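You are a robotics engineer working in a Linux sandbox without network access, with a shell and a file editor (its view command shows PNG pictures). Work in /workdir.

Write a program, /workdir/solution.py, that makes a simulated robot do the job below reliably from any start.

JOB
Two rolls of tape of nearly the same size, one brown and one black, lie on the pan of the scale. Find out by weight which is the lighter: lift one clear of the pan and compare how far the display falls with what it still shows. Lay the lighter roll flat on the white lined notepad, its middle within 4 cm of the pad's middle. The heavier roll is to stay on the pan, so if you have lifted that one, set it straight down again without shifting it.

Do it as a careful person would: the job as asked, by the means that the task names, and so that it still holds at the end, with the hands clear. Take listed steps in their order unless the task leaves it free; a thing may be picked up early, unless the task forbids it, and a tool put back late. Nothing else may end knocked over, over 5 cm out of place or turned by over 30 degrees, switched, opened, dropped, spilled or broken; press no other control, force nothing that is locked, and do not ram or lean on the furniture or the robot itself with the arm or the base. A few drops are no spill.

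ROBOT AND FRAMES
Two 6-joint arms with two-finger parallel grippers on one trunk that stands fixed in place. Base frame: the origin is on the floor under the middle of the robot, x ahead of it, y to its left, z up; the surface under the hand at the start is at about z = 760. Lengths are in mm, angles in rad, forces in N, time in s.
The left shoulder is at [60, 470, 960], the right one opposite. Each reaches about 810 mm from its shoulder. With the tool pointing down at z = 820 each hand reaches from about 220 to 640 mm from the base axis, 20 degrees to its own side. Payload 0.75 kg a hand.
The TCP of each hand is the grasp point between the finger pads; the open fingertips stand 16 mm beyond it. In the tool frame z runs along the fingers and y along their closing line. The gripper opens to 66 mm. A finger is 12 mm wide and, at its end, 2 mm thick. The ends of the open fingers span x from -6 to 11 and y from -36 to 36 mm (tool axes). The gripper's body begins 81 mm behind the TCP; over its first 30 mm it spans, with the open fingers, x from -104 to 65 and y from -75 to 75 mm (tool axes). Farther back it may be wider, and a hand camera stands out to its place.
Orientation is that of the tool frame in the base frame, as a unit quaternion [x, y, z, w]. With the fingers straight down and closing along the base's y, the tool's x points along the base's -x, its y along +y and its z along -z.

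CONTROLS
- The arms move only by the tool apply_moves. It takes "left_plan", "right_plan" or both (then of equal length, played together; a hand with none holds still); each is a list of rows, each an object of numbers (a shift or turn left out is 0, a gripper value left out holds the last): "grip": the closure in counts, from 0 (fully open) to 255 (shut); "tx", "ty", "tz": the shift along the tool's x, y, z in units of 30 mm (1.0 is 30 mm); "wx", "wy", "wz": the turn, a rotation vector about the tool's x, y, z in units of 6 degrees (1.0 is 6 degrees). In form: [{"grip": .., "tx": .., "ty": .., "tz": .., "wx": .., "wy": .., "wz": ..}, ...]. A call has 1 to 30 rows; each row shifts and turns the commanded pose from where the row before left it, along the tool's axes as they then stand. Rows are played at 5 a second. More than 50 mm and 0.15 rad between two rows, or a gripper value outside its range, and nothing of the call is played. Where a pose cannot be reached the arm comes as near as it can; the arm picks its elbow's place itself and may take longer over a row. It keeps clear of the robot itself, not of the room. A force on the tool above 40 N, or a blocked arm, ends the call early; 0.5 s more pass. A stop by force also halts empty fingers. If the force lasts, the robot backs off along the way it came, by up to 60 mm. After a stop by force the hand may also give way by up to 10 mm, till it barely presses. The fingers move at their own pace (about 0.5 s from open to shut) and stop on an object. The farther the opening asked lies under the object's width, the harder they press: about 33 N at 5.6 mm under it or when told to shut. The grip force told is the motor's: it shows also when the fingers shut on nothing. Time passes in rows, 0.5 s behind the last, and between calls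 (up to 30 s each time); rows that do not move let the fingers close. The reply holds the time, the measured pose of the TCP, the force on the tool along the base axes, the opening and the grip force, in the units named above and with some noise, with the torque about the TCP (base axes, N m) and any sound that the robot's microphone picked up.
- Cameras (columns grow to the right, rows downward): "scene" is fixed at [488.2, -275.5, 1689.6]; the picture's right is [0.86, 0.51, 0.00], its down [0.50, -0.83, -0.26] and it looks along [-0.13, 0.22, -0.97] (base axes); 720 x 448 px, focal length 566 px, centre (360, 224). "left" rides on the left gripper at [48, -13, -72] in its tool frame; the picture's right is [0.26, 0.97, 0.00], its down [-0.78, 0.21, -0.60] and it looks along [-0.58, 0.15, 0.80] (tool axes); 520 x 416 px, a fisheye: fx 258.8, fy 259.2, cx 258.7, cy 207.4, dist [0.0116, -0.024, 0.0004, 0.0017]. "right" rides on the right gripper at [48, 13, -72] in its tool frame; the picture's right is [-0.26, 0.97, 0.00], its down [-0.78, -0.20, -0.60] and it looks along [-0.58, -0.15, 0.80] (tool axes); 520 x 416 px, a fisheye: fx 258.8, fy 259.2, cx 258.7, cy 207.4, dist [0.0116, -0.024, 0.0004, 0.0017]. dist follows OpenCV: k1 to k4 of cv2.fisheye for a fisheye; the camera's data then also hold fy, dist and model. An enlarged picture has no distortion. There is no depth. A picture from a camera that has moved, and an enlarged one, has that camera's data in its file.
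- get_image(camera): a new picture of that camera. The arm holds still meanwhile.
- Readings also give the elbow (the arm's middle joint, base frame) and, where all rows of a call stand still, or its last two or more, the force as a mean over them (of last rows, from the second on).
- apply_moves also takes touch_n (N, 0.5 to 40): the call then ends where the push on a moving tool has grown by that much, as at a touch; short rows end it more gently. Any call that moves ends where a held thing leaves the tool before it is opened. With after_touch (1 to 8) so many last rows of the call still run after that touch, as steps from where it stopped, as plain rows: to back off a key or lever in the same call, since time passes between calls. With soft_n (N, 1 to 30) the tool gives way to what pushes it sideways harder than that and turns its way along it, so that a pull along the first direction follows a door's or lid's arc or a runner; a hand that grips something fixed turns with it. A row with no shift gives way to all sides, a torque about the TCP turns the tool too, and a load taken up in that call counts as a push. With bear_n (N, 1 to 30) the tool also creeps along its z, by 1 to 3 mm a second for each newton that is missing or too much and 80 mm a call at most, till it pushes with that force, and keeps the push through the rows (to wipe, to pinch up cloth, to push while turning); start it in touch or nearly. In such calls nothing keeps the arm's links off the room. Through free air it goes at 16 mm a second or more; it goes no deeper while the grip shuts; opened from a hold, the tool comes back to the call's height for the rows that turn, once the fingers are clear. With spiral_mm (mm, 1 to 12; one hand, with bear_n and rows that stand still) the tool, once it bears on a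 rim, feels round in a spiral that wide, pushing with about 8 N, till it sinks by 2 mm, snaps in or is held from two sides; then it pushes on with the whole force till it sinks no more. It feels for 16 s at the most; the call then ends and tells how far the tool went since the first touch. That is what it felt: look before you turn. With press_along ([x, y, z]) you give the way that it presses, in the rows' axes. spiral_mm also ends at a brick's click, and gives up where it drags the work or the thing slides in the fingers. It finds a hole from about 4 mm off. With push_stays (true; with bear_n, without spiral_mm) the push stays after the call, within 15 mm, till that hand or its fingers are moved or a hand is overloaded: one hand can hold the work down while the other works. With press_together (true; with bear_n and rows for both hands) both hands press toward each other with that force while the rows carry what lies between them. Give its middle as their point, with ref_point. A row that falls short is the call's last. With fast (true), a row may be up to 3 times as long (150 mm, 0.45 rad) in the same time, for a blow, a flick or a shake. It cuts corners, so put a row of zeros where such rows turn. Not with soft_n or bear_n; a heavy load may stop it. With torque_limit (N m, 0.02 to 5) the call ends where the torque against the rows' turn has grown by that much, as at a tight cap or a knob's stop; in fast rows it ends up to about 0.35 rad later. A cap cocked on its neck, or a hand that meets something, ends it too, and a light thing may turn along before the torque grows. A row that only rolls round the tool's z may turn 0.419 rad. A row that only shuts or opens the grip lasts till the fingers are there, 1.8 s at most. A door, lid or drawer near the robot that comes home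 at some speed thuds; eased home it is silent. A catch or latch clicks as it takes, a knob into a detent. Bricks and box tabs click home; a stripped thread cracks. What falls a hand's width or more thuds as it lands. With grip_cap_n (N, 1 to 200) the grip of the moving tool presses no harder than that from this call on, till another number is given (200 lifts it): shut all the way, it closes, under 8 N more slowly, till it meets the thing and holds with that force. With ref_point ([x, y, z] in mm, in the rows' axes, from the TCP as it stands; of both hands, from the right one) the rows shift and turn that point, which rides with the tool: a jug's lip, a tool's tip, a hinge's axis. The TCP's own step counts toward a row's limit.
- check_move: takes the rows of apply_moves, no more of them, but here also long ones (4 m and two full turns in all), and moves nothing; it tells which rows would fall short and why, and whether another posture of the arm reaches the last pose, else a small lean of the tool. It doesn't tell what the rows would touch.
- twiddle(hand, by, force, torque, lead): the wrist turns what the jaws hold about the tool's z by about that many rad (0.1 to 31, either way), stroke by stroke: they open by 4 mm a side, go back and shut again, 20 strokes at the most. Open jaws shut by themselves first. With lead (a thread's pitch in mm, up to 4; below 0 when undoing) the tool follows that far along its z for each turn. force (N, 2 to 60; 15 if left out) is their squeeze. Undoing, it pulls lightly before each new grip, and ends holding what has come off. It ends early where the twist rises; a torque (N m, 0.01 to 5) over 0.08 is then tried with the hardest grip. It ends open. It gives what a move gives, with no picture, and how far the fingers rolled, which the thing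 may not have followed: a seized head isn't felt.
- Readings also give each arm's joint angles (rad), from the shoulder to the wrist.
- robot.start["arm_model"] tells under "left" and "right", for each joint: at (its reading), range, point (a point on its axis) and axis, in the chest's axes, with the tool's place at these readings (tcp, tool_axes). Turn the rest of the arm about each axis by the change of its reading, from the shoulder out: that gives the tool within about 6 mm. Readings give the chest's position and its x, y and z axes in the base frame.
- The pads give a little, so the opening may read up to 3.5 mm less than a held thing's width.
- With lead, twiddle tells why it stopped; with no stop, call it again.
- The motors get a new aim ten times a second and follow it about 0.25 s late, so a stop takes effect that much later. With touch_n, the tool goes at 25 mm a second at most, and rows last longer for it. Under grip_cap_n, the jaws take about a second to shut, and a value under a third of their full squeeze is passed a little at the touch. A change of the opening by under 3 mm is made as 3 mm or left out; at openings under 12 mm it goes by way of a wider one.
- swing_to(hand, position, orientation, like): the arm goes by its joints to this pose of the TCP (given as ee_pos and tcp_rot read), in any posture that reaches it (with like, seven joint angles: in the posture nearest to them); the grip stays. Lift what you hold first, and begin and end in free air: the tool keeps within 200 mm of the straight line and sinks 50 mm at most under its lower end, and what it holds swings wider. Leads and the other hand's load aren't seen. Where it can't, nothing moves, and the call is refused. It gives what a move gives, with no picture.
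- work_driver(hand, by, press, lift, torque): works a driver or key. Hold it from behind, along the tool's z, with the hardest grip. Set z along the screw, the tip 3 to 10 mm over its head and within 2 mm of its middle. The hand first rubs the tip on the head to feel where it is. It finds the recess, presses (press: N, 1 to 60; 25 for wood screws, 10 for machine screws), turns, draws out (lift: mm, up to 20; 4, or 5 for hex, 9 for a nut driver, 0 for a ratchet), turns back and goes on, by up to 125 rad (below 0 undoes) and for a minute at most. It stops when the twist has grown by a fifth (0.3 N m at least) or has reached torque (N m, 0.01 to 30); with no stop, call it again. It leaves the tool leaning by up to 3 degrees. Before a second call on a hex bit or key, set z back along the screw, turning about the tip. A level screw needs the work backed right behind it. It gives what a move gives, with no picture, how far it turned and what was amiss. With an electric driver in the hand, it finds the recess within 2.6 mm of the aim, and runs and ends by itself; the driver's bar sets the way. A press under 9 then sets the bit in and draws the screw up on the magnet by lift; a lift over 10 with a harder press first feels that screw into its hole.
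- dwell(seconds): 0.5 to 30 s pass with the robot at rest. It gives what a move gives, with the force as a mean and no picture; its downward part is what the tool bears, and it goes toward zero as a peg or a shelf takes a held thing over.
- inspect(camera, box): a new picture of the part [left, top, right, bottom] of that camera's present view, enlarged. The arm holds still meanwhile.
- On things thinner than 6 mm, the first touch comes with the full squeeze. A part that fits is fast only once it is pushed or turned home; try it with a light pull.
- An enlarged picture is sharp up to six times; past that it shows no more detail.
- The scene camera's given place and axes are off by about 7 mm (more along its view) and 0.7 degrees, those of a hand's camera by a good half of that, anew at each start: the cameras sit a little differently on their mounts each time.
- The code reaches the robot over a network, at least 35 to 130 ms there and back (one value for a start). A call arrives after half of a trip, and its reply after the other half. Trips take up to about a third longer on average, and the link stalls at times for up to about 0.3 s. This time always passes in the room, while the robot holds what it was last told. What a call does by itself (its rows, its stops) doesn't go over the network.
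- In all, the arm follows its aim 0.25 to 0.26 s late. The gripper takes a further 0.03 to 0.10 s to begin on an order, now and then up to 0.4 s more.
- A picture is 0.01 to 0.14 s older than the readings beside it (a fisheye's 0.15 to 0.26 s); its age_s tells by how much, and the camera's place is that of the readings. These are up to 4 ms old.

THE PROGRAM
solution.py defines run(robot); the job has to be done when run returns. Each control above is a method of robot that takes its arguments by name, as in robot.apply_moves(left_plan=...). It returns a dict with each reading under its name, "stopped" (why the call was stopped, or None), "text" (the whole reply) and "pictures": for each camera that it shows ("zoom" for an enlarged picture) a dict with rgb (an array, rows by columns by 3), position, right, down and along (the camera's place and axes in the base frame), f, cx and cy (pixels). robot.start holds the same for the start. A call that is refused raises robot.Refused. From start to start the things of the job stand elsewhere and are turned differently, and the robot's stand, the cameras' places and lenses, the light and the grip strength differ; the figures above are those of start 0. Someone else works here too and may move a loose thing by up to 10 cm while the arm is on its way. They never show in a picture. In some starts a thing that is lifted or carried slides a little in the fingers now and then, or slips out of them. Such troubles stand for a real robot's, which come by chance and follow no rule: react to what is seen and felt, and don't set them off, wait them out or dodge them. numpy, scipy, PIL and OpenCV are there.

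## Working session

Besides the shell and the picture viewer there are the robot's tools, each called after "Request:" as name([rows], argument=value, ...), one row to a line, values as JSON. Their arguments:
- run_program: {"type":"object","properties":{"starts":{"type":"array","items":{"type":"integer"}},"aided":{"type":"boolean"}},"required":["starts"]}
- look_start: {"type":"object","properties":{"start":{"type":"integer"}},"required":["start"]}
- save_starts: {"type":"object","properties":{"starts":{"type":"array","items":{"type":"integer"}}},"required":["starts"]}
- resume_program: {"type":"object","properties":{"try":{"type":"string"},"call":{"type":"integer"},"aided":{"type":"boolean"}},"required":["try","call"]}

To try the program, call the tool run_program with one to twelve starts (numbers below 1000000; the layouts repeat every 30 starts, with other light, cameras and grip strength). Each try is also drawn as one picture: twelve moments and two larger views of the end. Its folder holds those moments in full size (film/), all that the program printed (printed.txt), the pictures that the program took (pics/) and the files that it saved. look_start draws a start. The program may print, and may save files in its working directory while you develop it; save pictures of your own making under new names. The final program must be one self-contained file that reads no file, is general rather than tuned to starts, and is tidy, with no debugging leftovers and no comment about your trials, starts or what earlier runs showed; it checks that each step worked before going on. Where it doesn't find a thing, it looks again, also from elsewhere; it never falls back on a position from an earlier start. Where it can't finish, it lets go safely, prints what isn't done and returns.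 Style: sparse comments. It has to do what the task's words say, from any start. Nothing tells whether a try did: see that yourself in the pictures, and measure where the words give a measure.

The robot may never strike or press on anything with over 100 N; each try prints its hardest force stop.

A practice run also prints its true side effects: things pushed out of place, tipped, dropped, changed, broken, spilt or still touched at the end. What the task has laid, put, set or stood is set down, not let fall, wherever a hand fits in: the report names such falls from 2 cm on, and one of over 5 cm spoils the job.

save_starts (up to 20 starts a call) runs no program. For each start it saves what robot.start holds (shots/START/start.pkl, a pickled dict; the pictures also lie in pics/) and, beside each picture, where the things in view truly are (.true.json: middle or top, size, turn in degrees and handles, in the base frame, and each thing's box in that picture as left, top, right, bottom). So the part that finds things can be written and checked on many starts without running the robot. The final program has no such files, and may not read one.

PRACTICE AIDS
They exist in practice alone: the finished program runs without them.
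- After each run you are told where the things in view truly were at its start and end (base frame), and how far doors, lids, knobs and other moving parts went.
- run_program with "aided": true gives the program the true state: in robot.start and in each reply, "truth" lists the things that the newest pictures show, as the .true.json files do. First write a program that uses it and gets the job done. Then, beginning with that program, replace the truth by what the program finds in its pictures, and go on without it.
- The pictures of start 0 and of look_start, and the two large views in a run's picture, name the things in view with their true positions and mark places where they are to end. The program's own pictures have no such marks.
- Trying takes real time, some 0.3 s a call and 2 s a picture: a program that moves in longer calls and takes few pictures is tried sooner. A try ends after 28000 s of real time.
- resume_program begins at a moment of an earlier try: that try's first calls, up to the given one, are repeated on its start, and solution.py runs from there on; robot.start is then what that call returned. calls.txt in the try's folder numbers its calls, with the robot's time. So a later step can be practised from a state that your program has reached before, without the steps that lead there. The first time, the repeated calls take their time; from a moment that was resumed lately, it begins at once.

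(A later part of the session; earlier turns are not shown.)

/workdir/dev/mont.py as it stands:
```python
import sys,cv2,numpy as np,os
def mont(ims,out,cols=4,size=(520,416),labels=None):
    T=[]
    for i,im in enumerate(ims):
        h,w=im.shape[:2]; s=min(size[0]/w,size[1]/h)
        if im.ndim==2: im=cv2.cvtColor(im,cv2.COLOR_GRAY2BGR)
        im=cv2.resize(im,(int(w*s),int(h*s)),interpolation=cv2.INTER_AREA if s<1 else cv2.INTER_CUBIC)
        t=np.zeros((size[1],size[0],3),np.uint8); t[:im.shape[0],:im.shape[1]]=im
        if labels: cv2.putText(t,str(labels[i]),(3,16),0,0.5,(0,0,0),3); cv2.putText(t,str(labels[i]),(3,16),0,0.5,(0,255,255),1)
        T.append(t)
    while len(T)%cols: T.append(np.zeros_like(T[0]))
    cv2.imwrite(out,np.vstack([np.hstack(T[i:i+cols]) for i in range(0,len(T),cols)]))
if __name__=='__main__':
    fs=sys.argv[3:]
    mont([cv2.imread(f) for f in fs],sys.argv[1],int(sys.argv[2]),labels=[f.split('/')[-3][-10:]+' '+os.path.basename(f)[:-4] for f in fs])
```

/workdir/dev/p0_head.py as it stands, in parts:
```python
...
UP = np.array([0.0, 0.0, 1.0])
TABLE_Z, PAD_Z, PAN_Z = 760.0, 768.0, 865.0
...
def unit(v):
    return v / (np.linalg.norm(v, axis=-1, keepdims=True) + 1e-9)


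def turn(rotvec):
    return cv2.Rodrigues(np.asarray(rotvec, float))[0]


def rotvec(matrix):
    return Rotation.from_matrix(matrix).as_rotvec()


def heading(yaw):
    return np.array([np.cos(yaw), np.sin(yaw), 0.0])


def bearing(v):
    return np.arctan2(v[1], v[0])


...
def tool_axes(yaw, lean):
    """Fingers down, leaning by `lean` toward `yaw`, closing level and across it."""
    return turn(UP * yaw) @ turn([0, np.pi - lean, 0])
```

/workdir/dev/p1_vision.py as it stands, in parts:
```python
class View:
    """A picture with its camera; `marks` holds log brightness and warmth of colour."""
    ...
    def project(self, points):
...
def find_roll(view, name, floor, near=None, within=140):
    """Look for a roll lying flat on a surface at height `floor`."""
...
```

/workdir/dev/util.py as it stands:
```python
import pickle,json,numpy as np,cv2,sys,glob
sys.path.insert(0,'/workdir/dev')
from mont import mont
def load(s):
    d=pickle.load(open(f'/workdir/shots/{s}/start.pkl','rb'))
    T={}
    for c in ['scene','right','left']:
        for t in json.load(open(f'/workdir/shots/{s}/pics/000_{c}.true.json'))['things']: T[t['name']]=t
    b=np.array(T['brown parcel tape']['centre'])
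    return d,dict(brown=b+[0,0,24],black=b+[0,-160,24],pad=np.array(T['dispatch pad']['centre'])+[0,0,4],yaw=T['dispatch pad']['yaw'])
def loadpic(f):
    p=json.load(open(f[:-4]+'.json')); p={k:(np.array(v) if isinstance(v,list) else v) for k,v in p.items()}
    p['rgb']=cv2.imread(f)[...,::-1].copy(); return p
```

View /workdir/dev/a.png

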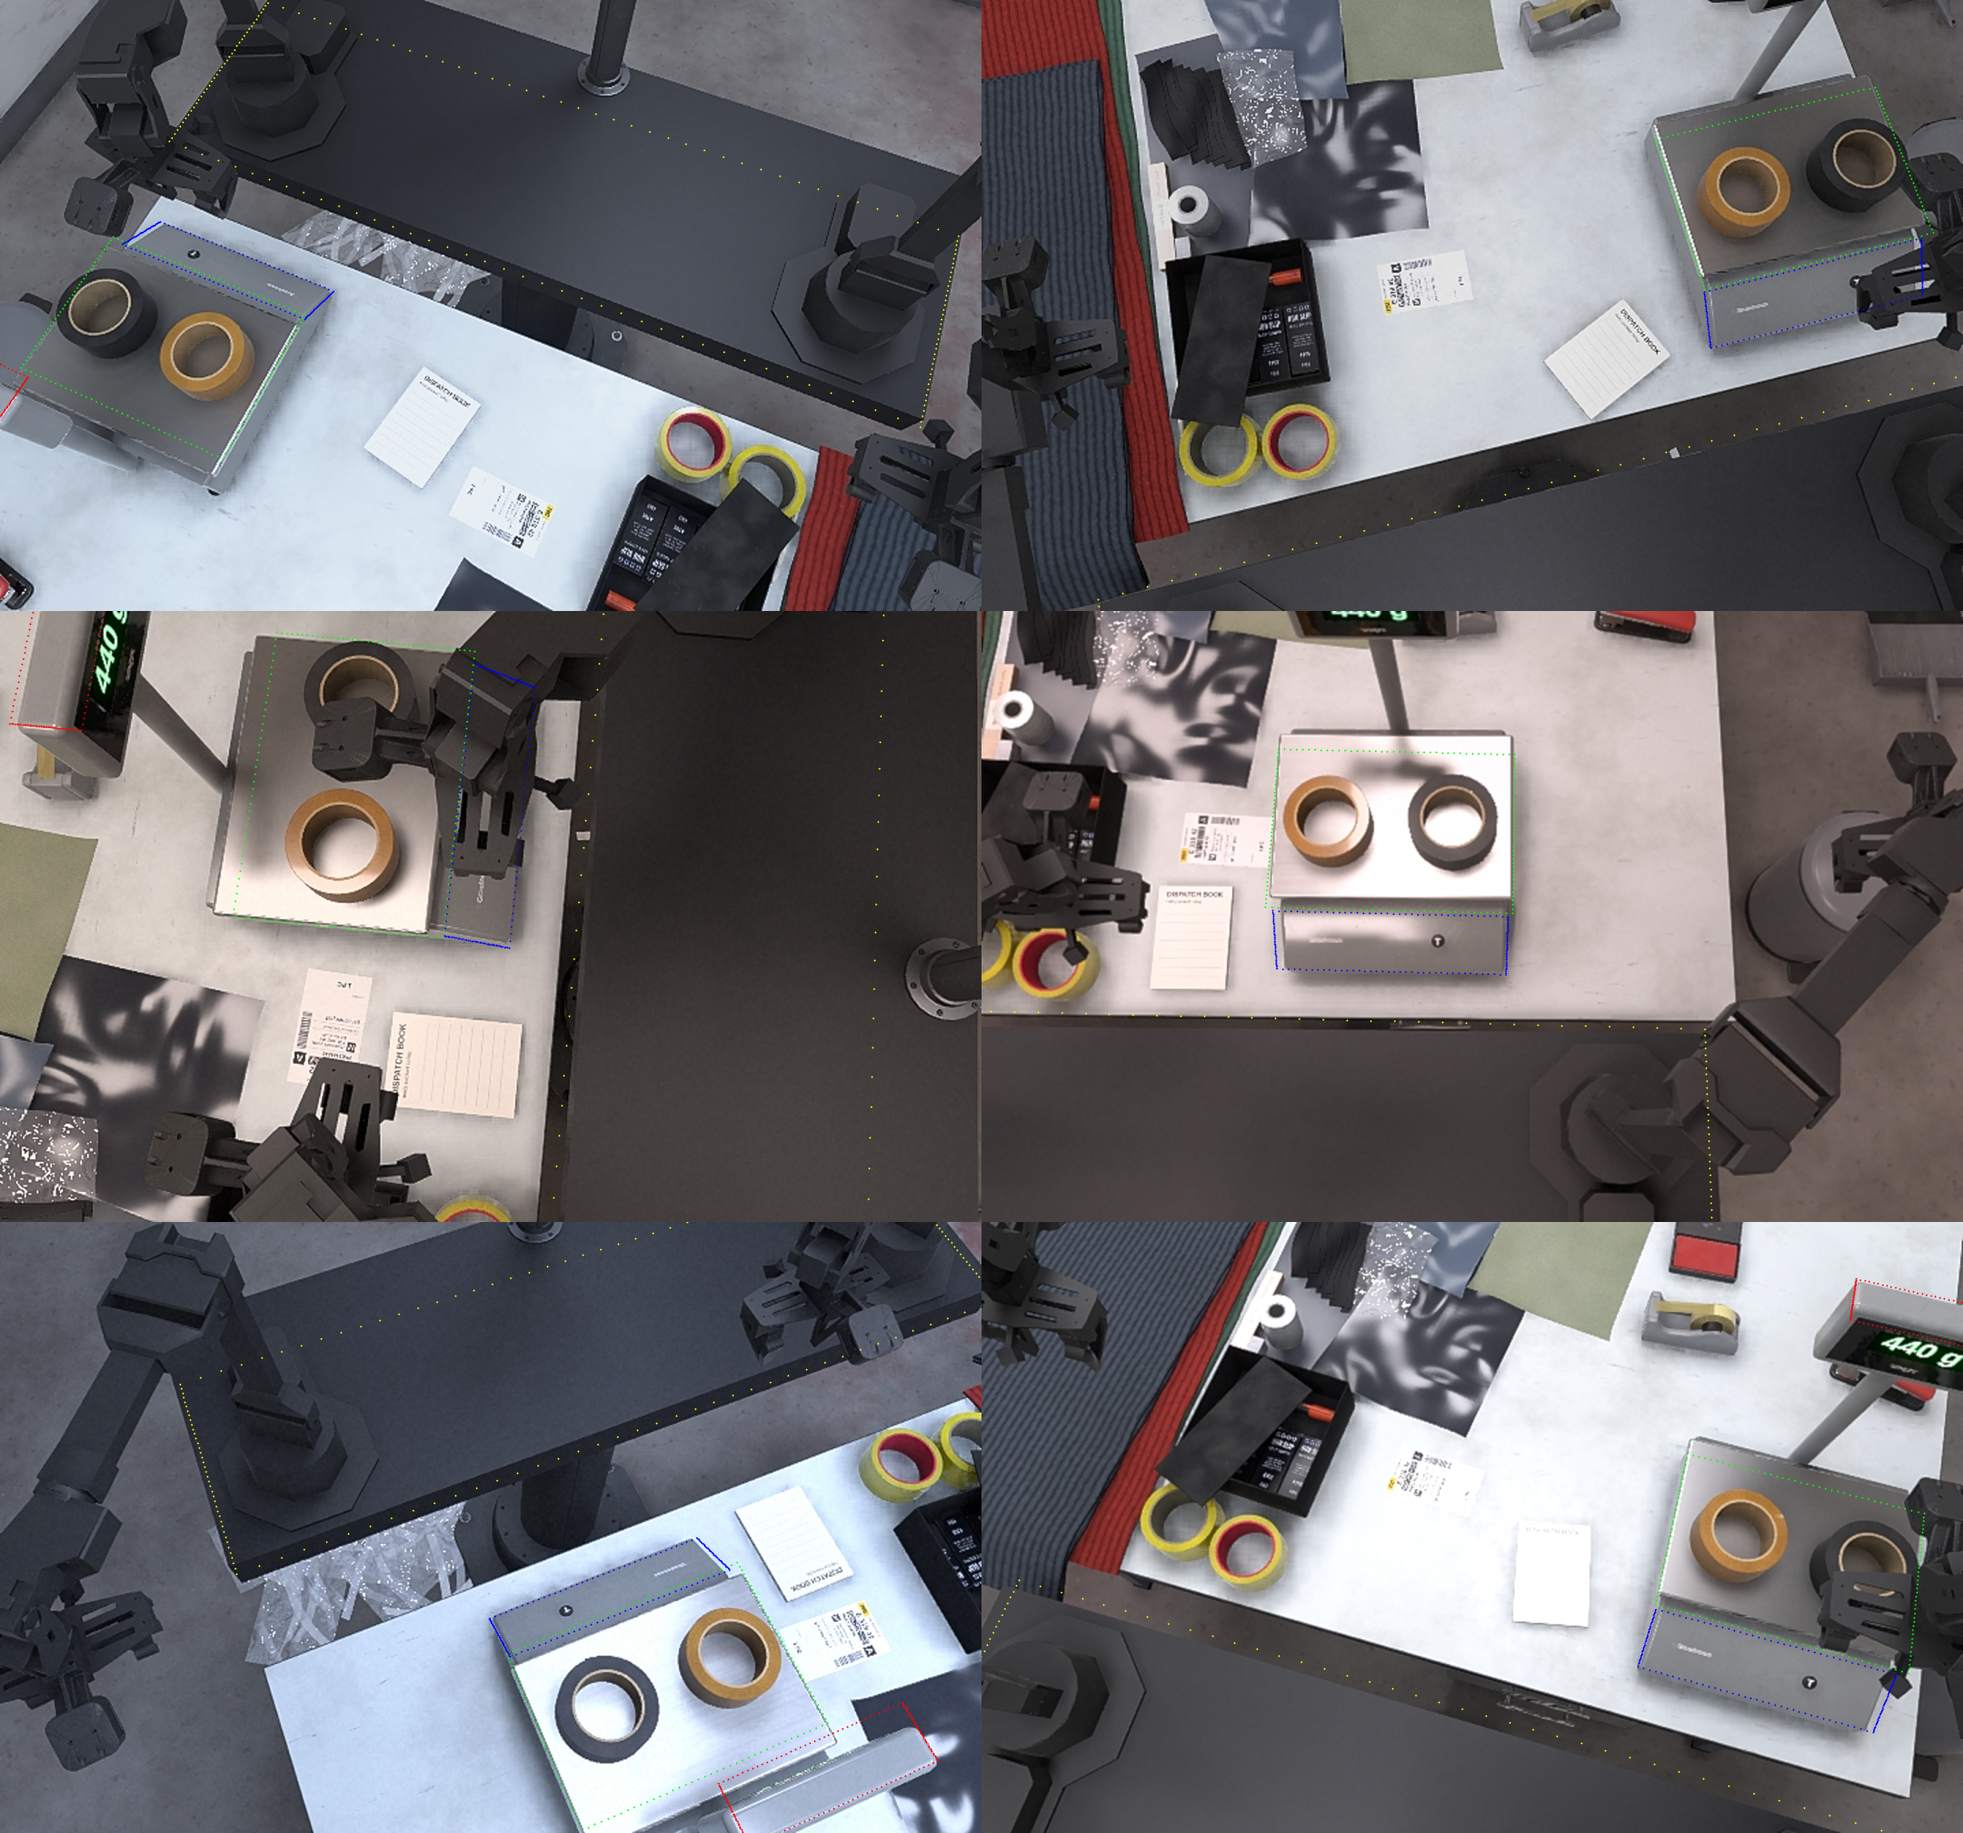

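```bash
cd /workdir; cat > dev/p4_arm.py <<'E'
class Chain:
    """Kinematics of one arm in the base frame."""

    JOINTS = [0, 1, 3, 4, 5, 6]

    def __init__(self, start, side):
        model = start["arm_model"][side]
        chest, origin = np.array(start["chest axes"]).T, np.array(start["chest position"])
        self.zero = np.array(model["at"])[self.JOINTS]
        self.limits = np.array(model["range"])[self.JOINTS]
        self.points = np.array(model["point"])[self.JOINTS] @ chest.T + origin
        self.pivots = unit(np.array(model["axis"])[self.JOINTS] @ chest.T)
        self.tcp = chest @ model["tcp"] + origin
        self.axes = Rotation.from_matrix(chest @ np.array(model["tool_axes"]).T).as_matrix()
        self.shoulder = self.points[1]
        self.span = np.linalg.norm(np.diff(self.points[[1, 2, 4]], axis=0), axis=1).sum()
        self.hand_length = np.linalg.norm(self.tcp - self.points[4])

    def forward(self, angles):
        rotation, shift, points, pivots = np.eye(3), np.zeros(3), [], []
        for point, pivot, angle in zip(self.points, self.pivots, angles - self.zero):
            points.append(rotation @ point + shift)
            pivots.append(rotation @ pivot)
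            rotation = rotation @ turn(pivot * angle)
            shift = points[-1] - rotation @ point
        return rotation @ self.tcp + shift, rotation @ self.axes, np.array(points), np.array(pivots)

    def inverse(self, place, axes, angles):
        for _ in range(30):
            at, at_axes, points, pivots = self.forward(angles)
            error = np.r_[place - at, 200 * rotvec(axes @ at_axes.T)]
            if np.abs(error).max() < 0.05:
                break
            slopes = np.vstack([np.cross(pivots, at - points).T, 200 * pivots.T])
            step = np.linalg.solve(slopes.T @ slopes + 20 * np.eye(6), slopes.T @ error)
            angles = np.clip(angles + step / max(1, np.abs(step).max() / 0.3), *self.limits.T)
        return angles

    def spare_reach(self, place, axes):
        return self.span - np.linalg.norm(place - self.hand_length * axes[:, 2] - self.shoulder)


class Rig:
    """The robot with its latest readings."""

    def __init__(self, robot):
        self.robot = robot
        self.readings = robot.start

    def call(self, control, **arguments):
        self.readings = getattr(self.robot, control)(**arguments)
        return self.readings["stopped"]

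    def view(self, camera):
        return View(self.robot.get_image(camera=camera)["pictures"][camera])

    def zoom(self, camera, box):
        return View(self.robot.inspect(camera=camera, box=box)["pictures"]["zoom"])


class Hand:
    """Moves one tool along straight lines, leading each joint by what friction holds it back."""

    PLAY = np.array([0.002, 0.020, 0.010, 0.003, 0.006, 0.004])

    def __init__(self, rig, side):
        self.rig, self.side = rig, side
        self.chain = Chain(rig.readings, side)
        self.sag = np.array([0, -0.010, 0, 0, -0.002, 0])
        self.level = np.eye(3)
        self.aim = self.place, self.read_axes

    def reading(self, name):
        return self.rig.readings[f"{self.side}_{name}"]

    @property
    def place(self):
        return np.array(self.reading("ee_pos"))

    @property
    def read_axes(self):
        return Rotation.from_quat(self.reading("tcp_rot")).as_matrix()

    @property
    def axes(self):
        return self.level @ self.read_axes

    @property
    def angles(self):
        rounded = np.array(self.reading("joint angles"))[Chain.JOINTS]
        return self.chain.inverse(self.place, self.read_axes, rounded)

    def lag(self):
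        angles = self.angles
        return self.chain.inverse(*self.aim, angles) - angles

    def view(self):
        """A picture, its camera turned by the tool's known tilt from its readings."""
        view = self.rig.view(self.side)
        view.position = self.place + self.level @ (view.position - self.place)
        view.axes = self.level @ view.axes
        return view

    def level_by(self, flat):
        """Learn the tool's tilt from a thing seen lying flat; return its corrected place."""
        change = turn(np.cross(flat.axes[:, 2], UP))
        self.level = change @ self.level
        return self.place + change @ (flat.place - self.place)

    def move(self, place, axes=None, step=25.0, opening=None, **options):
        """One straight move; returns why it was stopped, or None."""
        start, start_axes, angles = self.place, self.read_axes, self.angles
        swing = np.zeros(3) if axes is None else rotvec(self.level.T @ axes @ start_axes.T)
        count = int(max(np.linalg.norm(place - start) / step, np.linalg.norm(swing) / 0.09)) + 1
        lead, stuck_at, last_way = self.lag(), angles, np.zeros(6)
        ahead = np.maximum(lead, self.sag + self.PLAY)
        behind = np.minimum(lead, self.sag - self.PLAY)
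        first, aims = angles, [self.aim]
        for share in np.arange(1, count + 1) / count:
            angles = self.chain.inverse(start + share * (place - start),
                                        turn(share * swing) @ start_axes, angles)
            moving = np.abs(angles - stuck_at) > 0.003
            last_way = np.sign(angles - stuck_at) * moving
            lead = np.where(moving, np.where(last_way > 0, ahead, behind), lead)
            stuck_at = np.where(moving, angles, stuck_at)
            if len(aims) == 1:
                aims.append(self.chain.forward(first + lead)[:2])
            aims.append(self.chain.forward(angles + lead)[:2])
        stopped = self.play(aims, opening, options)
        if not stopped and np.linalg.norm(self.place - place) < 15:
            miss = self.lag() - self.sag - last_way * self.PLAY
            self.sag = self.sag + 0.4 * miss * (last_way * (self.angles - first) > 0.002)
        return stopped

    def play(self, aims, opening, options):
        rows, ends = [], []
        for (a, a_axes), (b, b_axes) in zip(aims, aims[1:]):
            swing = rotvec(a_axes.T @ b_axes)
            parts = int(max(np.linalg.norm(b - a) / 45, np.linalg.norm(swing) / 0.14)) + 1
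            for k in range(parts):
                shift = (a_axes @ turn(swing * k / parts)).T @ (b - a) / parts
                values = np.r_[shift / 30, np.degrees(swing) / parts / 6]
                rows.append(dict(zip(("tx", "ty", "tz", "wx", "wy", "wz"), values.tolist())))
                ends.append((a + (b - a) * (k + 1) / parts, a_axes @ turn(swing * (k + 1) / parts)))
        if opening is not None:
            rows[0]["grip"] = round(255 * (1 - opening / 66))
        for k in range(0, len(rows), 30):
            stopped = self.rig.call("apply_moves", **{f"{self.side}_plan": rows[k:k + 30]}, **options)
            if stopped:
                self.aim = self.place, self.read_axes
                return stopped
            self.aim = ends[k:k + 30][-1]
        return None

    def settle(self, place, axes, within=3.0):
        for _ in range(4):
            stopped = self.move(place, axes)
            if stopped or np.linalg.norm(self.place - place) < within:
                break
        return stopped

    def set_opening(self, opening):
        row = {"grip": round(255 * (1 - opening / 66))}
        self.rig.call("apply_moves", **{f"{self.side}_plan": [row, {}]})


E
cat > dev/dbg.py <<'E'
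import pickle as _pickle
np.set_printoptions(precision=1, suppress=True, linewidth=200)
TRUTH = {}
def _truth(r):
    for t in r.get('truth') or []: TRUTH[t['name']] = t
def _tr():
    return ' '.join(f"{n[:5]} {[int(c) for c in TRUTH[n]['centre']]} {TRUTH[n].get('tilt')}" for n in ('brown parcel tape', 'duct tape', 'dispatch pad') if n in TRUTH)
_call = Rig.call
def _call2(self, control, **a):
    s = _call(self, control, **a); _truth(self.readings)
    extra = [k for k in self.readings if 'sound' in k or 'heard' in k or 'row' in k]
    if s or extra: print('  !!', s, {k: self.readings[k] for k in extra})
    return s
Rig.call = _call2
_move = Hand.move
def _move2(self, place, axes=None, **k):
    s = _move(self, place, axes, **k)
    rot = np.degrees(rotvec(self.axes @ axes.T)) if axes is not None else ''
    print(f"  t{self.rig.readings['clock']} {self.side[0]} to {place} err {self.place - place} {rot} F {self.reading('wrist_force')} w {self.reading('gripper_width')} {self.reading('grasp_force')}", _tr())
    return s
Hand.move = _move2
E
cat > dev/exp3.py <<'E'
def run(robot):
    _truth(robot.start)
    rig = Rig(robot); L, R = Hand(rig, 'left'), Hand(rig, 'right')
    B = np.array(TRUTH['brown parcel tape']['centre']) + [0, 0, 24]; S = B - [0, 80, 0]
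    D = np.array([S[0] + 135, S[1], 1125])
    C = np.array([270, max(S[1] + 340, 40), 1220.])
    L.move(C, tool_axes(bearing(D - C) - 0.2, np.radians(40)))
    u, v = rig.view('left').project(D)
    disp = lambda: rig.zoom('left', [int(u - 43), int(v - 43), int(u + 43), int(v + 43)])
    yaw = bearing(B - R.chain.shoulder); A = tool_axes(yaw, np.radians(28))
    for h, back in ((120, 50), (55, 0), (55, 0)):
        R.settle(B + A[:, 1] * 46 + UP * (h - 14) - back * heading(yaw), A, 5 if back else 3)
        f = find_roll(R.view(), 'brown', PAN_Z, B)
        B = R.level_by(f); print('seen', f.place, B, np.degrees(rotvec(R.level)), f.support)
        if back: R.set_opening(50)
    G = B + A[:, 1] * 46 - UP * 14
    R.move(G, A, touch_n=10); R.settle(G, A); rig.view('right')
    R.set_opening(0); print(R.reading('gripper_width'), _tr()); G = R.place
    rig.view('right')
    R.move(G + UP * 25, A, step=8); disp(); rig.call('dwell', seconds=1); disp(); rig.view('right'); print(_tr())
    R.move(G + UP * 3, A, step=8); disp()
    R.move(G - UP * 4, A, step=4); disp()
    for k in range(12):
        p, a = R.aim
        R.play([R.aim, (p + UP * (-2.1 if k < 5 else 2.3), a)], None, {}); disp(); print(R.place, R.reading('wrist_force'))
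    R.set_opening(50); R.move(G + UP * 70, A); disp()
E
cat dev/p0_head.py dev/p1_vision.py dev/p2_pad.py dev/p4_arm.py dev/dbg.py dev/exp3.py > solution.py
```

```text
(no output)
```

Request:
run_program(starts=[3,8,20,7], aided=true)

```text
start 3: the program ran to its end; ended at 36 s after 51 calls; force stops 0; side effects: none; picture: runs/006_start3/film.png
truly, at the start (base frame, mm): brown parcel tape middle [440.0, -100.0, 889.0], turned -90.0 degrees; dispatch pad middle [310.0, 110.0, 764.0], turned -90.0 degrees; duct tape middle [440.0, -260.0, 889.0], turned -90.0 degrees; parcel scale tare button middle [296.0, -240.0, 824.0], slid to -0.0 (shut 0.0, open 2.0); parcel scale middle [440.0, -180.0, 970.0], turned -90.0 degrees; amber parcel tape middle [268.0, 329.0, 782.0], turned -90.0 degrees; shipping label middle [455.0, 115.0, 761.0], its own corners [[414.0, 52.0, 761.0], [490.0, 48.0, 761.0], [496.0, 178.0, 761.0], [420.0, 182.0, 761.0]], 100% lying open; mat grip pack middle [413.0, 301.0, 776.0], turned -93.0 degrees; black divider board middle [422.0, 397.0, 835.0], turned -111.0 degrees; mat grip pack middle [411.0, 346.0, 776.0], turned -93.0 degrees; mat grip pack middle [419.0, 345.0, 768.0], turned -93.0 degrees
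truly, at the end (base frame, mm): brown parcel tape middle [443.0, -102.0, 889.0], turned -90.0 degrees; dispatch pad middle [310.0, 110.0, 764.0], turned -90.0 degrees; parcel scale middle [440.0, -180.0, 970.0], turned -90.0 degrees; duct tape middle [440.0, -260.0, 889.0], turned -90.0 degrees; parcel scale tare button middle [296.0, -240.0, 824.0], slid to -0.0 (shut 0.0, open 2.0); shipping label middle [455.0, 115.0, 761.0], its own corners [[414.0, 52.0, 761.0], [490.0, 48.0, 761.0], [496.0, 178.0, 761.0], [420.0, 182.0, 761.0]], 100% lying open; mat grip pack middle [413.0, 301.0, 776.0], turned -93.0 degrees; used dark mailer middle [701.0, 190.0, 765.0], its own corners [[535.0, 90.0, 763.0], [860.0, 50.0, 760.0], [850.0, 285.0, 769.0], [560.0, 360.0, 761.0]], 100% lying open
truly, parts that move: parcel scale tare button slides from 0 (shut) to 2 (open) mm: -0 at the start, -0 to -0 on the way, -0 at the end
6.0 0.0 brown [440, -100, 889] 0 duct  [440, -260, 889] 0 dispa [310, 110, 764] 0
seen [449.5 -93.5 912.2] [442.7 -91.  907.7] [1.3 3.5 0. ] 0.8290270767381024
  t9.5 r to [410.6 -58.  948.7] err [-0.1  1.3  4.7] [ 0.4 -0.2 -0.1] F [-9.3, -13.4, -0.7] w 50.0 0.1 brown [440, -100, 889] 0 duct  [440, -260, 889] 0 dispa [310, 110, 764] 0
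  t10.4 r to [410.6 -58.  948.7] err [-0.8  1.  -1. ] [ 0.1  0.  -0. ] F [0.6, 2.5, 6.4] w 50.0 0.0 brown [440, -100, 889] 0 duct  [440, -260, 889] 0 dispa [310, 110, 764] 0
seen [441.4 -91.3 908.3] [441.7 -91.  908.4] [1.6 3.  0. ] 0.8609784701013641
  t11.5 r to [409.6 -58.1 949.4] err [-0.5  0.6 -0.8] [-0.1  0.   0. ] F [-10.5, -12.8, -3.0] w 50.0 0.1 brown [440, -100, 889] 0 duct  [440, -260, 889] 0 dispa [310, 110, 764] 0
seen [442.2 -90.6 910.1] [442.2 -90.6 910.1] [1.6 3.1 0. ] 0.8678453656950668
  t14.6 r to [410.1 -57.6 896.1] err [-0.3  0.  -0.2] [0.  0.1 0.2] F [1.0, 2.9, 6.9] w 50.0 0.1 brown [440, -100, 889] 0 duct  [440, -260, 889] 0 dispa [310, 110, 764] 0
  t15.6 r to [410.1 -57.6 896.1] err [ 1.1 -1.2 -1.1] [-0.2 -0.2 -0.1] F [0.8, 0.1, 6.3] w 50.0 0.0 brown [440, -100, 889] 0 duct  [440, -260, 889] 0 dispa [310, 110, 764] 0
19.0 brown [438, -104, 890] 1 duct  [440, -260, 889] 0 dispa [310, 110, 764] 0
  t18.4 r to [411.4 -58.9 919.9] err [-1.5 -0.2 -4.7] [-0.3  0.4 -0.3] F [-0.1, 0.6, -12.0] w 17.7 28.8 brown [439, -102, 910] 5 duct  [440, -260, 889] 0 dispa [310, 110, 764] 0
brown [439, -101, 912] 5 duct  [440, -260, 889] 0 dispa [310, 110, 764] 0
  t21.5 r to [411.4 -58.9 897.9] err [0.1 0.6 1.1] [ 0.1 -0.1 -0.1] F [4.0, 5.8, 10.7] w 17.7 28.8 brown [441, -102, 894] 5 duct  [440, -260, 889] 0 dispa [310, 110, 764] 0
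  t22.9 r to [411.4 -58.9 890.9] err [1.3 1.5 8.1] [ 0.8 -1.   0.2] F [5.2, 8.7, 16.8] w 17.7 28.8 brown [442, -101, 895] 6 duct  [440, -260, 889] 0 dispa [310, 110, 764] 0
[413.2 -57.  899.2] [-1.7, 1.5, 16.7]
[413.2 -57.  899.2] [-1.9, -0.8, 17.3]
[413.2 -56.8 899.1] [-1.3, 0.5, 19.3]
[413.7 -56.3 899.3] [-1.4, 1.8, 19.6]
[414.1 -56.  899.7] [-0.4, 2.7, 22.3]
[414.2 -56.  899.6] [-4.7, -4.2, 18.0]
[414.2 -56.  899.6] [-5.0, -5.3, 14.0]
[414.1 -56.  899.6] [-4.5, -4.8, 10.7]
[413.9 -56.5 899.4] [-5.2, -4.9, 8.3]
[413.7 -56.9 899.2] [-3.2, -1.9, 7.9]
[413.4 -58.  898.7] [-0.8, -0.7, 7.8]
[412.8 -59.  898.3] [-3.3, -2.2, 4.3]
  t35.7 r to [411.4 -58.9 964.9] err [-0.1  1.3  1. ] [0.1 0.4 0.2] F [0.4, 1.1, -8.3] w 49.6 0.0 brown [443, -102, 889] 0 duct  [440, -260, 889] 0 dispa [310, 110, 764] 0

start 8: the program ran to its end; ended at 34 s after 50 calls; force stops 0; side effects: none; picture: runs/006_start8/film.png
truly, at the start (base frame, mm): brown parcel tape middle [440.0, -220.0, 889.0], turned -90.0 degrees; dispatch pad middle [319.0, -26.0, 764.0], turned -42.0 degrees; duct tape middle [440.0, -380.0, 889.0], turned -90.0 degrees; parcel scale tare button middle [296.0, -360.0, 824.0], slid to -0.0 (shut 0.0, open 2.0); parcel scale middle [440.0, -300.0, 970.0], turned -90.0 degrees; shipping label middle [505.0, 115.0, 761.0], its own corners [[464.0, 52.0, 761.0], [540.0, 48.0, 761.0], [546.0, 178.0, 761.0], [470.0, 182.0, 761.0]], 100% lying open; amber parcel tape middle [318.0, 329.0, 782.0], turned -90.0 degrees; mat grip pack middle [461.0, 346.0, 776.0], turned -93.0 degrees
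truly, at the end (base frame, mm): brown parcel tape middle [446.0, -222.0, 889.0], turned -87.0 degrees; dispatch pad middle [319.0, -26.0, 764.0], turned -42.0 degrees; parcel scale middle [440.0, -300.0, 970.0], turned -90.0 degrees; duct tape middle [440.0, -380.0, 889.0], turned -90.0 degrees; parcel scale tare button middle [296.0, -360.0, 824.0], slid to -0.0 (shut 0.0, open 2.0); shipping label middle [505.0, 115.0, 761.0], its own corners [[464.0, 52.0, 761.0], [540.0, 48.0, 761.0], [546.0, 178.0, 761.0], [470.0, 182.0, 761.0]], 100% lying open
truly, parts that move: parcel scale tare button slides from 0 (shut) to 2 (open) mm: -0 at the start, -0 to -0 on the way, -0 at the end; top drawer unit drawer slides from 0 (shut) to 455 (open) mm: 0 at the start, 0 to 0 on the way, 0 at the end
.2 r to [ 373. -209. 1019.] err [-0.8 -0.9 -0.1] [-0.4  0.1 -0.1] F [1.4, -0.2, 7.0] w 66.0 0.0 brown [440, -220, 889] 0 duct  [440, -380, 889] 0 dispa [319, -26, 764] 0
seen [ 450.4 -236.3  895.1] [ 459.4 -232.4  900.5] [ 1.8 -4.3  0. ] 0.8931239093336156
  t9.0 r to [ 434.1 -194.   941.5] err [ 0.6  1.5 -0.2] [ 0.3 -0.2  0.2] F [-12.1, -8.2, -0.7] w 50.1 0.0 brown [440, -220, 889] 0 duct  [440, -380, 889] 0 dispa [319, -26, 764] 0
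seen [ 459.7 -232.   898.8] [ 460.6 -232.2  899.5] [ 1.5 -5.4  0. ] 0.8493613679471618
  t10.1 r to [ 435.3 -193.8  940.5] err [ 0.2 -0.3 -1. ] [-0.3  0.1  0.2] F [-13.9, -8.7, -2.8] w 50.1 0.2 brown [440, -220, 889] 0 duct  [440, -380, 889] 0 dispa [319, -26, 764] 0
seen [ 456.8 -233.3  903.6] [ 456.9 -233.3  903.7] [ 1.4 -5.7  0. ] 0.8500749090101447
  t13.1 r to [ 431.7 -194.9  889.7] err [ 0.2 -0.9 -0.1] [-0.   0.2  0. ] F [1.4, 1.2, 7.2] w 50.1 0.0 brown [440, -220, 889] 0 duct  [440, -380, 889] 0 dispa [319, -26, 764] 0
  t14.1 r to [ 431.7 -194.9  889.7] err [ 0.8 -1.2 -1.4] [-0.2  0.  -0. ] F [1.8, 0.2, 6.8] w 50.1 0.1 brown [440, -220, 889] 0 duct  [440, -380, 889] 0 dispa [319, -26, 764] 0
20.5 brown [446, -222, 890] 1 duct  [440, -380, 889] 0 dispa [319, -26, 764] 0
  t16.9 r to [ 432.  -195.   912.4] err [-1.2  0.1 -2.9] [ 0.   0.3 -0.2] F [0.0, 0.8, -13.8] w 20.5 22.7 brown [445, -222, 912] 1 duct  [440, -380, 889] 0 dispa [319, -26, 764] 0
brown [445, -222, 913] 1 duct  [440, -380, 889] 0 dispa [319, -26, 764] 0
  t20.0 r to [ 432.  -195.   890.4] err [-1.   0.5 -1.7] [-0.1  0.3  0.1] F [1.7, 1.5, 4.8] w 20.5 21.8 brown [445, -222, 891] 1 duct  [440, -380, 889] 0 dispa [319, -26, 764] 0
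  t21.2 r to [ 432.  -195.   883.4] err [2.1 1.1 4.2] [ 0.5 -0.8  0.1] F [5.0, 4.6, 13.5] w 20.5 22.1 brown [447, -221, 890] 1 duct  [440, -380, 889] 0 dispa [319, -26, 764] 0
[ 434.6 -193.6  887.6] [2.8, 3.9, 14.5]
[ 435.1 -193.3  887.5] [3.2, 2.8, 14.9]
[ 435.8 -193.2  887.6] [4.4, 3.4, 17.2]
[ 436.2 -192.9  887.7] [0.1, 0.6, 18.7]
[ 436.4 -192.5  887.2] [1.0, 0.6, 19.8]
[ 436.5 -192.5  887.1] [-0.9, 0.9, 16.6]
[ 436.6 -192.6  887.1] [-3.8, -2.1, 10.9]
[ 436.2 -193.   887. ] [-2.7, -1.4, 7.8]
[ 436.2 -193.6  886.9] [-0.8, -0.3, 7.2]
[ 435.4 -194.2  887. ] [-3.4, -1.7, 4.8]
[ 434.6 -194.6  886.9] [-4.2, -1.7, 3.4]
[ 433.6 -195.2  886.9] [-2.8, -1.2, 1.0]
  t33.8 r to [ 432.  -195.   957.4] err [ 1.  -0.6  0.6] [ 0.1 -0.1 -0.4] F [1.2, -0.1, -9.5] w 49.8 0.1 brown [446, -222, 889] 0 duct  [440, -380, 889] 0 dispa [319, -26, 764] 0

start 20: the program ran to its end; ended at 37 s after 50 calls; force stops 0; side effects: none; picture: runs/006_start20/film.png
truly, at the start (base frame, mm): brown parcel tape middle [490.0, -377.0, 889.0], turned -90.0 degrees; dispatch pad middle [326.0, -98.0, 764.0], turned -113.0 degrees; black divider board middle [472.0, 397.0, 835.0], turned -112.0 degrees; parcel scale tare button middle [346.0, -517.0, 824.0], slid to -0.0 (shut 0.0, open 2.0); duct tape middle [490.0, -537.0, 889.0], turned -90.0 degrees; yellow parcel tape middle [336.0, 434.0, 784.0], turned -90.0 degrees; parcel scale middle [490.0, -457.0, 970.0], turned -90.0 degrees; mat grip pack middle [470.0, 434.0, 776.0], turned -93.0 degrees; white ballpoint pen middle [383.0, 491.0, 766.0], turned -93.0 degrees; mat grip pack middle [471.0, 390.0, 776.0], turned -93.0 degrees; mat grip pack middle [467.0, 390.0, 768.0], turned -93.0 degrees; black grip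 box middle [497.0, 367.0, 797.0], turned -93.0 degrees; mat grip pack middle [461.0, 346.0, 776.0], turned -93.0 degrees; amber parcel tape middle [318.0, 329.0, 782.0], turned -90.0 degrees; mat grip pack middle [469.0, 345.0, 768.0], turned -93.0 degrees; white ballpoint pen middle [533.0, 472.0, 766.0], turned -91.0 degrees
truly, at the end (base frame, mm): brown parcel tape middle [485.0, -385.0, 889.0], turned -102.0 degrees; dispatch pad middle [326.0, -98.0, 764.0], turned -113.0 degrees; parcel scale middle [490.0, -457.0, 970.0], turned -90.0 degrees; duct tape middle [490.0, -537.0, 889.0], turned -90.0 degrees; parcel scale tare button middle [346.0, -517.0, 824.0], slid to -0.0 (shut 0.0, open 2.0); stapler arm middle [850.0, -502.0, 801.0], turned to -0.0 degrees (shut 0.0, open 9.0)
truly, parts that move: parcel scale tare button slides from 0 (shut) to 2 (open) mm: -0 at the start, -0 to -0 on the way, -0 at the end; stapler arm turns from 0 (shut) to 9 (open) degrees: -0 at the start, -0 to -0 on the way, -0 at the end
7.1 r to [ 431.4 -342.6 1019. ] err [-0.4 -1.6 -0.4] [ 0.1  0.2 -0.4] F [1.2, 0.0, 7.6] w 65.9 0.0 brown [490, -377, 889] 0 duct  [490, -537, 889] 0 dispa [326, -98, 764] 0
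seen [ 491.  -377.6  912.9] [ 491.1 -376.8  912.8] [ 0.4 -0.1  0. ] 0.9351980079518118
  t10.0 r to [ 481.4 -331.8  953.8] err [-0.5  1.7  0. ] [-0.1 -0.1  0.3] F [-13.5, -3.3, -1.1] w 50.0 0.0 brown [490, -377, 889] 0 duct  [490, -537, 889] 0 dispa [326, -98, 764] 0
seen [ 489.6 -377.8  911.6] [ 490.4 -377.8  911.7] [ 0.5 -1.2  0. ] 0.8542355909398065
  t11.1 r to [ 480.6 -332.8  952.7] err [ 0.1 -0.9 -1.6] [-0.   0.3  0. ] F [-15.6, -4.2, -3.9] w 50.0 0.1 brown [490, -377, 889] 0 duct  [490, -537, 889] 0 dispa [326, -98, 764] 0
seen [ 487.4 -379.6  915.7] [ 487.6 -379.8  915.9] [ 0.2 -1.5  0. ] 0.8417087621620797
  t14.1 r to [ 477.9 -334.8  901.9] err [ 0.6 -0.7 -0.8] [-0.3 -0.1 -0.3] F [3.1, 0.7, 7.4] w 50.0 0.1 brown [490, -377, 889] 0 duct  [490, -537, 889] 0 dispa [326, -98, 764] 0
  t15.1 r to [ 477.9 -334.8  901.9] err [-0.3  0.  -1.8] [0.  0.2 0.2] F [2.6, 2.1, 4.7] w 50.0 0.1 brown [490, -377, 889] 0 duct  [490, -537, 889] 0 dispa [326, -98, 764] 0
17.4 brown [485, -380, 890] 1 duct  [490, -537, 889] 0 dispa [326, -98, 764] 0
  t18.1 r to [ 477.5 -335.5  924.6] err [-0.8 -0.7 -2.5] [ 0.   0.5 -0.4] F [-0.3, -0.8, -12.9] w 17.4 32.3 brown [483, -380, 912] 1 duct  [490, -537, 889] 0 dispa [326, -98, 764] 0
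brown [484, -380, 914] 1 duct  [490, -537, 889] 0 dispa [326, -98, 764] 0
  t21.3 r to [ 477.5 -335.5  902.6] err [-0.9  0.1 -1. ] [ 0.2  0.3 -0.1] F [2.1, 0.7, 6.0] w 17.4 32.7 brown [484, -380, 892] 1 duct  [490, -537, 889] 0 dispa [326, -98, 764] 0
  t22.7 r to [ 477.5 -335.5  895.6] err [2.  0.7 4.9] [ 0.3 -0.9 -0.1] F [3.9, 2.1, 13.6] w 17.4 32.9 brown [487, -379, 891] 2 duct  [490, -537, 889] 0 dispa [326, -98, 764] 0
[ 480.  -334.7  900.4] [1.6, 0.5, 16.3]
[ 480.6 -334.3  900.5] [-0.3, 1.3, 17.5]
[ 481.4 -333.8  900.6] [1.2, 0.3, 20.2]
[ 482.1 -333.8  900.8] [0.2, 0.5, 22.4]
[ 482.8 -333.6  900.9] [-1.5, 0.0, 24.5]
[ 482.9 -333.5  900.8] [-3.1, 1.2, 20.6]
[ 482.9 -333.5  900.8] [0.2, 0.7, 17.9]
[ 482.6 -333.4  900.7] [-3.5, 1.1, 9.5]
[ 481.9 -333.7  900.6] [-1.7, 1.0, 7.8]
[ 481.  -334.3  900.4] [-3.6, -0.9, 6.6]
[ 479.8 -334.4  900.1] [-1.0, 0.2, 4.0]
[ 479.2 -334.6  899.9] [0.7, -0.3, 1.7]
  t36.7 r to [ 477.5 -335.5  969.6] err [-1.3 -0.1  0.1] [-0.2  0.1  0.3] F [-0.4, 1.8, -10.4] w 50.4 0.0 brown [485, -385, 889] 0 duct  [490, -537, 889] 0 dispa [326, -98, 764] 0

start 7: the program ran to its end; ended at 34 s after 51 calls; force stops 0; side effects: none; picture: runs/006_start7/film.png
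truly, at the start (base frame, mm): brown parcel tape middle [590.0, -167.0, 889.0], turned -90.0 degrees; dispatch pad middle [429.0, 20.0, 764.0], turned 19.0 degrees; parcel scale tare button middle [446.0, -307.0, 824.0], slid to -0.0 (shut 0.0, open 2.0); duct tape middle [590.0, -327.0, 889.0], turned -90.0 degrees; parcel scale middle [590.0, -247.0, 970.0], turned -90.0 degrees; amber parcel tape middle [418.0, 329.0, 782.0], turned -90.0 degrees
truly, at the end (base frame, mm): brown parcel tape middle [587.0, -169.0, 889.0], turned -94.0 degrees; dispatch pad middle [429.0, 20.0, 764.0], turned 19.0 degrees; parcel scale middle [590.0, -247.0, 970.0], turned -90.0 degrees; duct tape middle [590.0, -327.0, 889.0], turned -90.0 degrees; parcel scale tare button middle [446.0, -307.0, 824.0], slid to -0.0 (shut 0.0, open 2.0); shipping label middle [605.0, 115.0, 761.0], its own corners [[564.0, 52.0, 761.0], [640.0, 48.0, 761.0], [646.0, 178.0, 761.0], [570.0, 182.0, 761.0]], 100% lying open; tape dispenser middle [960.0, -200.0, 796.0], turned -85.0 degrees
truly, parts that move: parcel scale tare button slides from 0 (shut) to 2 (open) mm: -0 at the start, -0 to -0 on the way, -0 at the end; top drawer unit drawer slides from 0 (shut) to 455 (open) mm: 0 at the start, 0 to 0 on the way, 0 at the end
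8 0. ] 0.8695771977348479
  t9.8 r to [ 568.  -125.3  956.3] err [-0.3  0.4 -2.9] [-0.1  0.4  0.1] F [-1.3, 0.1, -7.8] w 49.9 0.1 brown [590, -167, 889] 0 duct  [590, -327, 889] 0 dispa [429, 20, 764] 0
seen [ 588.7 -166.   917. ] [ 588.7 -166.   917.1] [0.6 0.7 0. ] 0.8602477615019073
  !! stopped in row 1 (right hand): the force on the tool changed by as much as was asked; the commanded pose now lies on the row's line, as far along as the tool got {'stopped in row 1 (right hand)': "the force on the tool changed by as much as was asked; the commanded pose now lies on the row's line, as far along as the tool got"}
  t11.1 r to [ 565.9 -126.1  903.1] err [ 1.5  1.7 50.7] [0.  0.4 0.2] F [0.8, 0.4, -0.1] w 49.9 0.0 brown [590, -167, 889] 0 duct  [590, -327, 889] 0 dispa [429, 20, 764] 0
  t12.4 r to [ 565.9 -126.1  903.1] err [ 1.2 -1.8  6.3] [ 0.  -0.7 -0.1] F [4.7, 2.4, 6.1] w 49.9 0.1 brown [590, -167, 889] 0 duct  [590, -327, 889] 0 dispa [429, 20, 764] 0
  t13.4 r to [ 565.9 -126.1  903.1] err [ 2.1  0.3 -1.5] [-0.  -0.3  0.1] F [-19.4, -14.0, -2.2] w 49.9 0.0 brown [590, -167, 889] 0 duct  [590, -327, 889] 0 dispa [429, 20, 764] 0
19.5 brown [587, -169, 889] 0 duct  [590, -327, 889] 0 dispa [429, 20, 764] 0
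  t16.5 r to [ 568.  -125.5  926.7] err [-2.1 -1.  -6.7] [-0.5  0.6  0.1] F [-1.6, -0.4, -11.5] w 19.5 33.3 brown [585, -170, 907] 1 duct  [590, -327, 889] 0 dispa [429, 20, 764] 0
brown [585, -170, 909] 1 duct  [590, -327, 889] 0 dispa [429, 20, 764] 0
  t19.6 r to [ 568.  -125.5  904.7] err [0.6 0.3 0.7] [-0.2 -0.1 -0. ] F [4.0, 3.5, 5.8] w 19.5 32.9 brown [588, -169, 893] 0 duct  [590, -327, 889] 0 dispa [429, 20, 764] 0
  t20.9 r to [ 568.  -125.5  897.7] err [1.5 1.  4.2] [ 0.2 -0.7  0. ] F [11.7, 9.1, 11.5] w 19.1 33.3 brown [588, -168, 890] 1 duct  [590, -327, 889] 0 dispa [429, 20, 764] 0
[ 569.7 -124.3  901.9] [9.7, 6.2, 11.7]
[ 570.4 -123.7  901.7] [12.4, 9.8, 14.2]
[ 570.7 -123.5  901.8] [7.9, 6.3, 14.3]
[ 571.2 -123.1  902. ] [11.5, 9.7, 16.2]
[ 571.5 -123.   902.1] [5.9, 5.7, 16.9]
[ 571.5 -123.   902.1] [12.4, 9.8, 16.5]
[ 571.5 -123.   902.1] [8.0, 6.8, 12.2]
[ 571.4 -123.   902.1] [3.9, 5.0, 8.7]
[ 570.8 -123.5  901.9] [-5.4, -4.3, 5.9]
[ 570.  -124.   901.7] [-5.5, -4.9, 4.4]
[ 569.6 -124.3  901.7] [-2.9, -1.3, 4.4]
[ 568.7 -125.2  901.7] [-9.4, -6.2, 1.1]
  t34.3 r to [ 568.  -125.5  971.7] err [-0.6 -0.5 -1.1] [-0.1  0.4 -0.1] F [-0.4, -0.5, -9.2] w 50.3 0.0 brown [587, -169, 889] 0 duct  [590, -327, 889] 0 dispa [429, 20, 764] 0
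```

```bash
cd /workdir; python3 - <<'E'
import sys; sys.path.insert(0,'dev')
from util import *
A=[];Z=[]
for s in [3,8,20,7]:
    fs=sorted(glob.glob(f'runs/006_start{s}/pics/*_right.png'))
    A+=[cv2.imread(f) for f in [fs[3]]+fs[-3:]]
    Z+=[cv2.imread(f)[130:390,100:420] for f in sorted(glob.glob(f'runs/006_start{s}/pics/*_zoom.png'))]
mont(A,'dev/a.png',4); mont(Z,'dev/b.png',10,(200,162),range(len(Z)))
E
```

```text
(no output)
```

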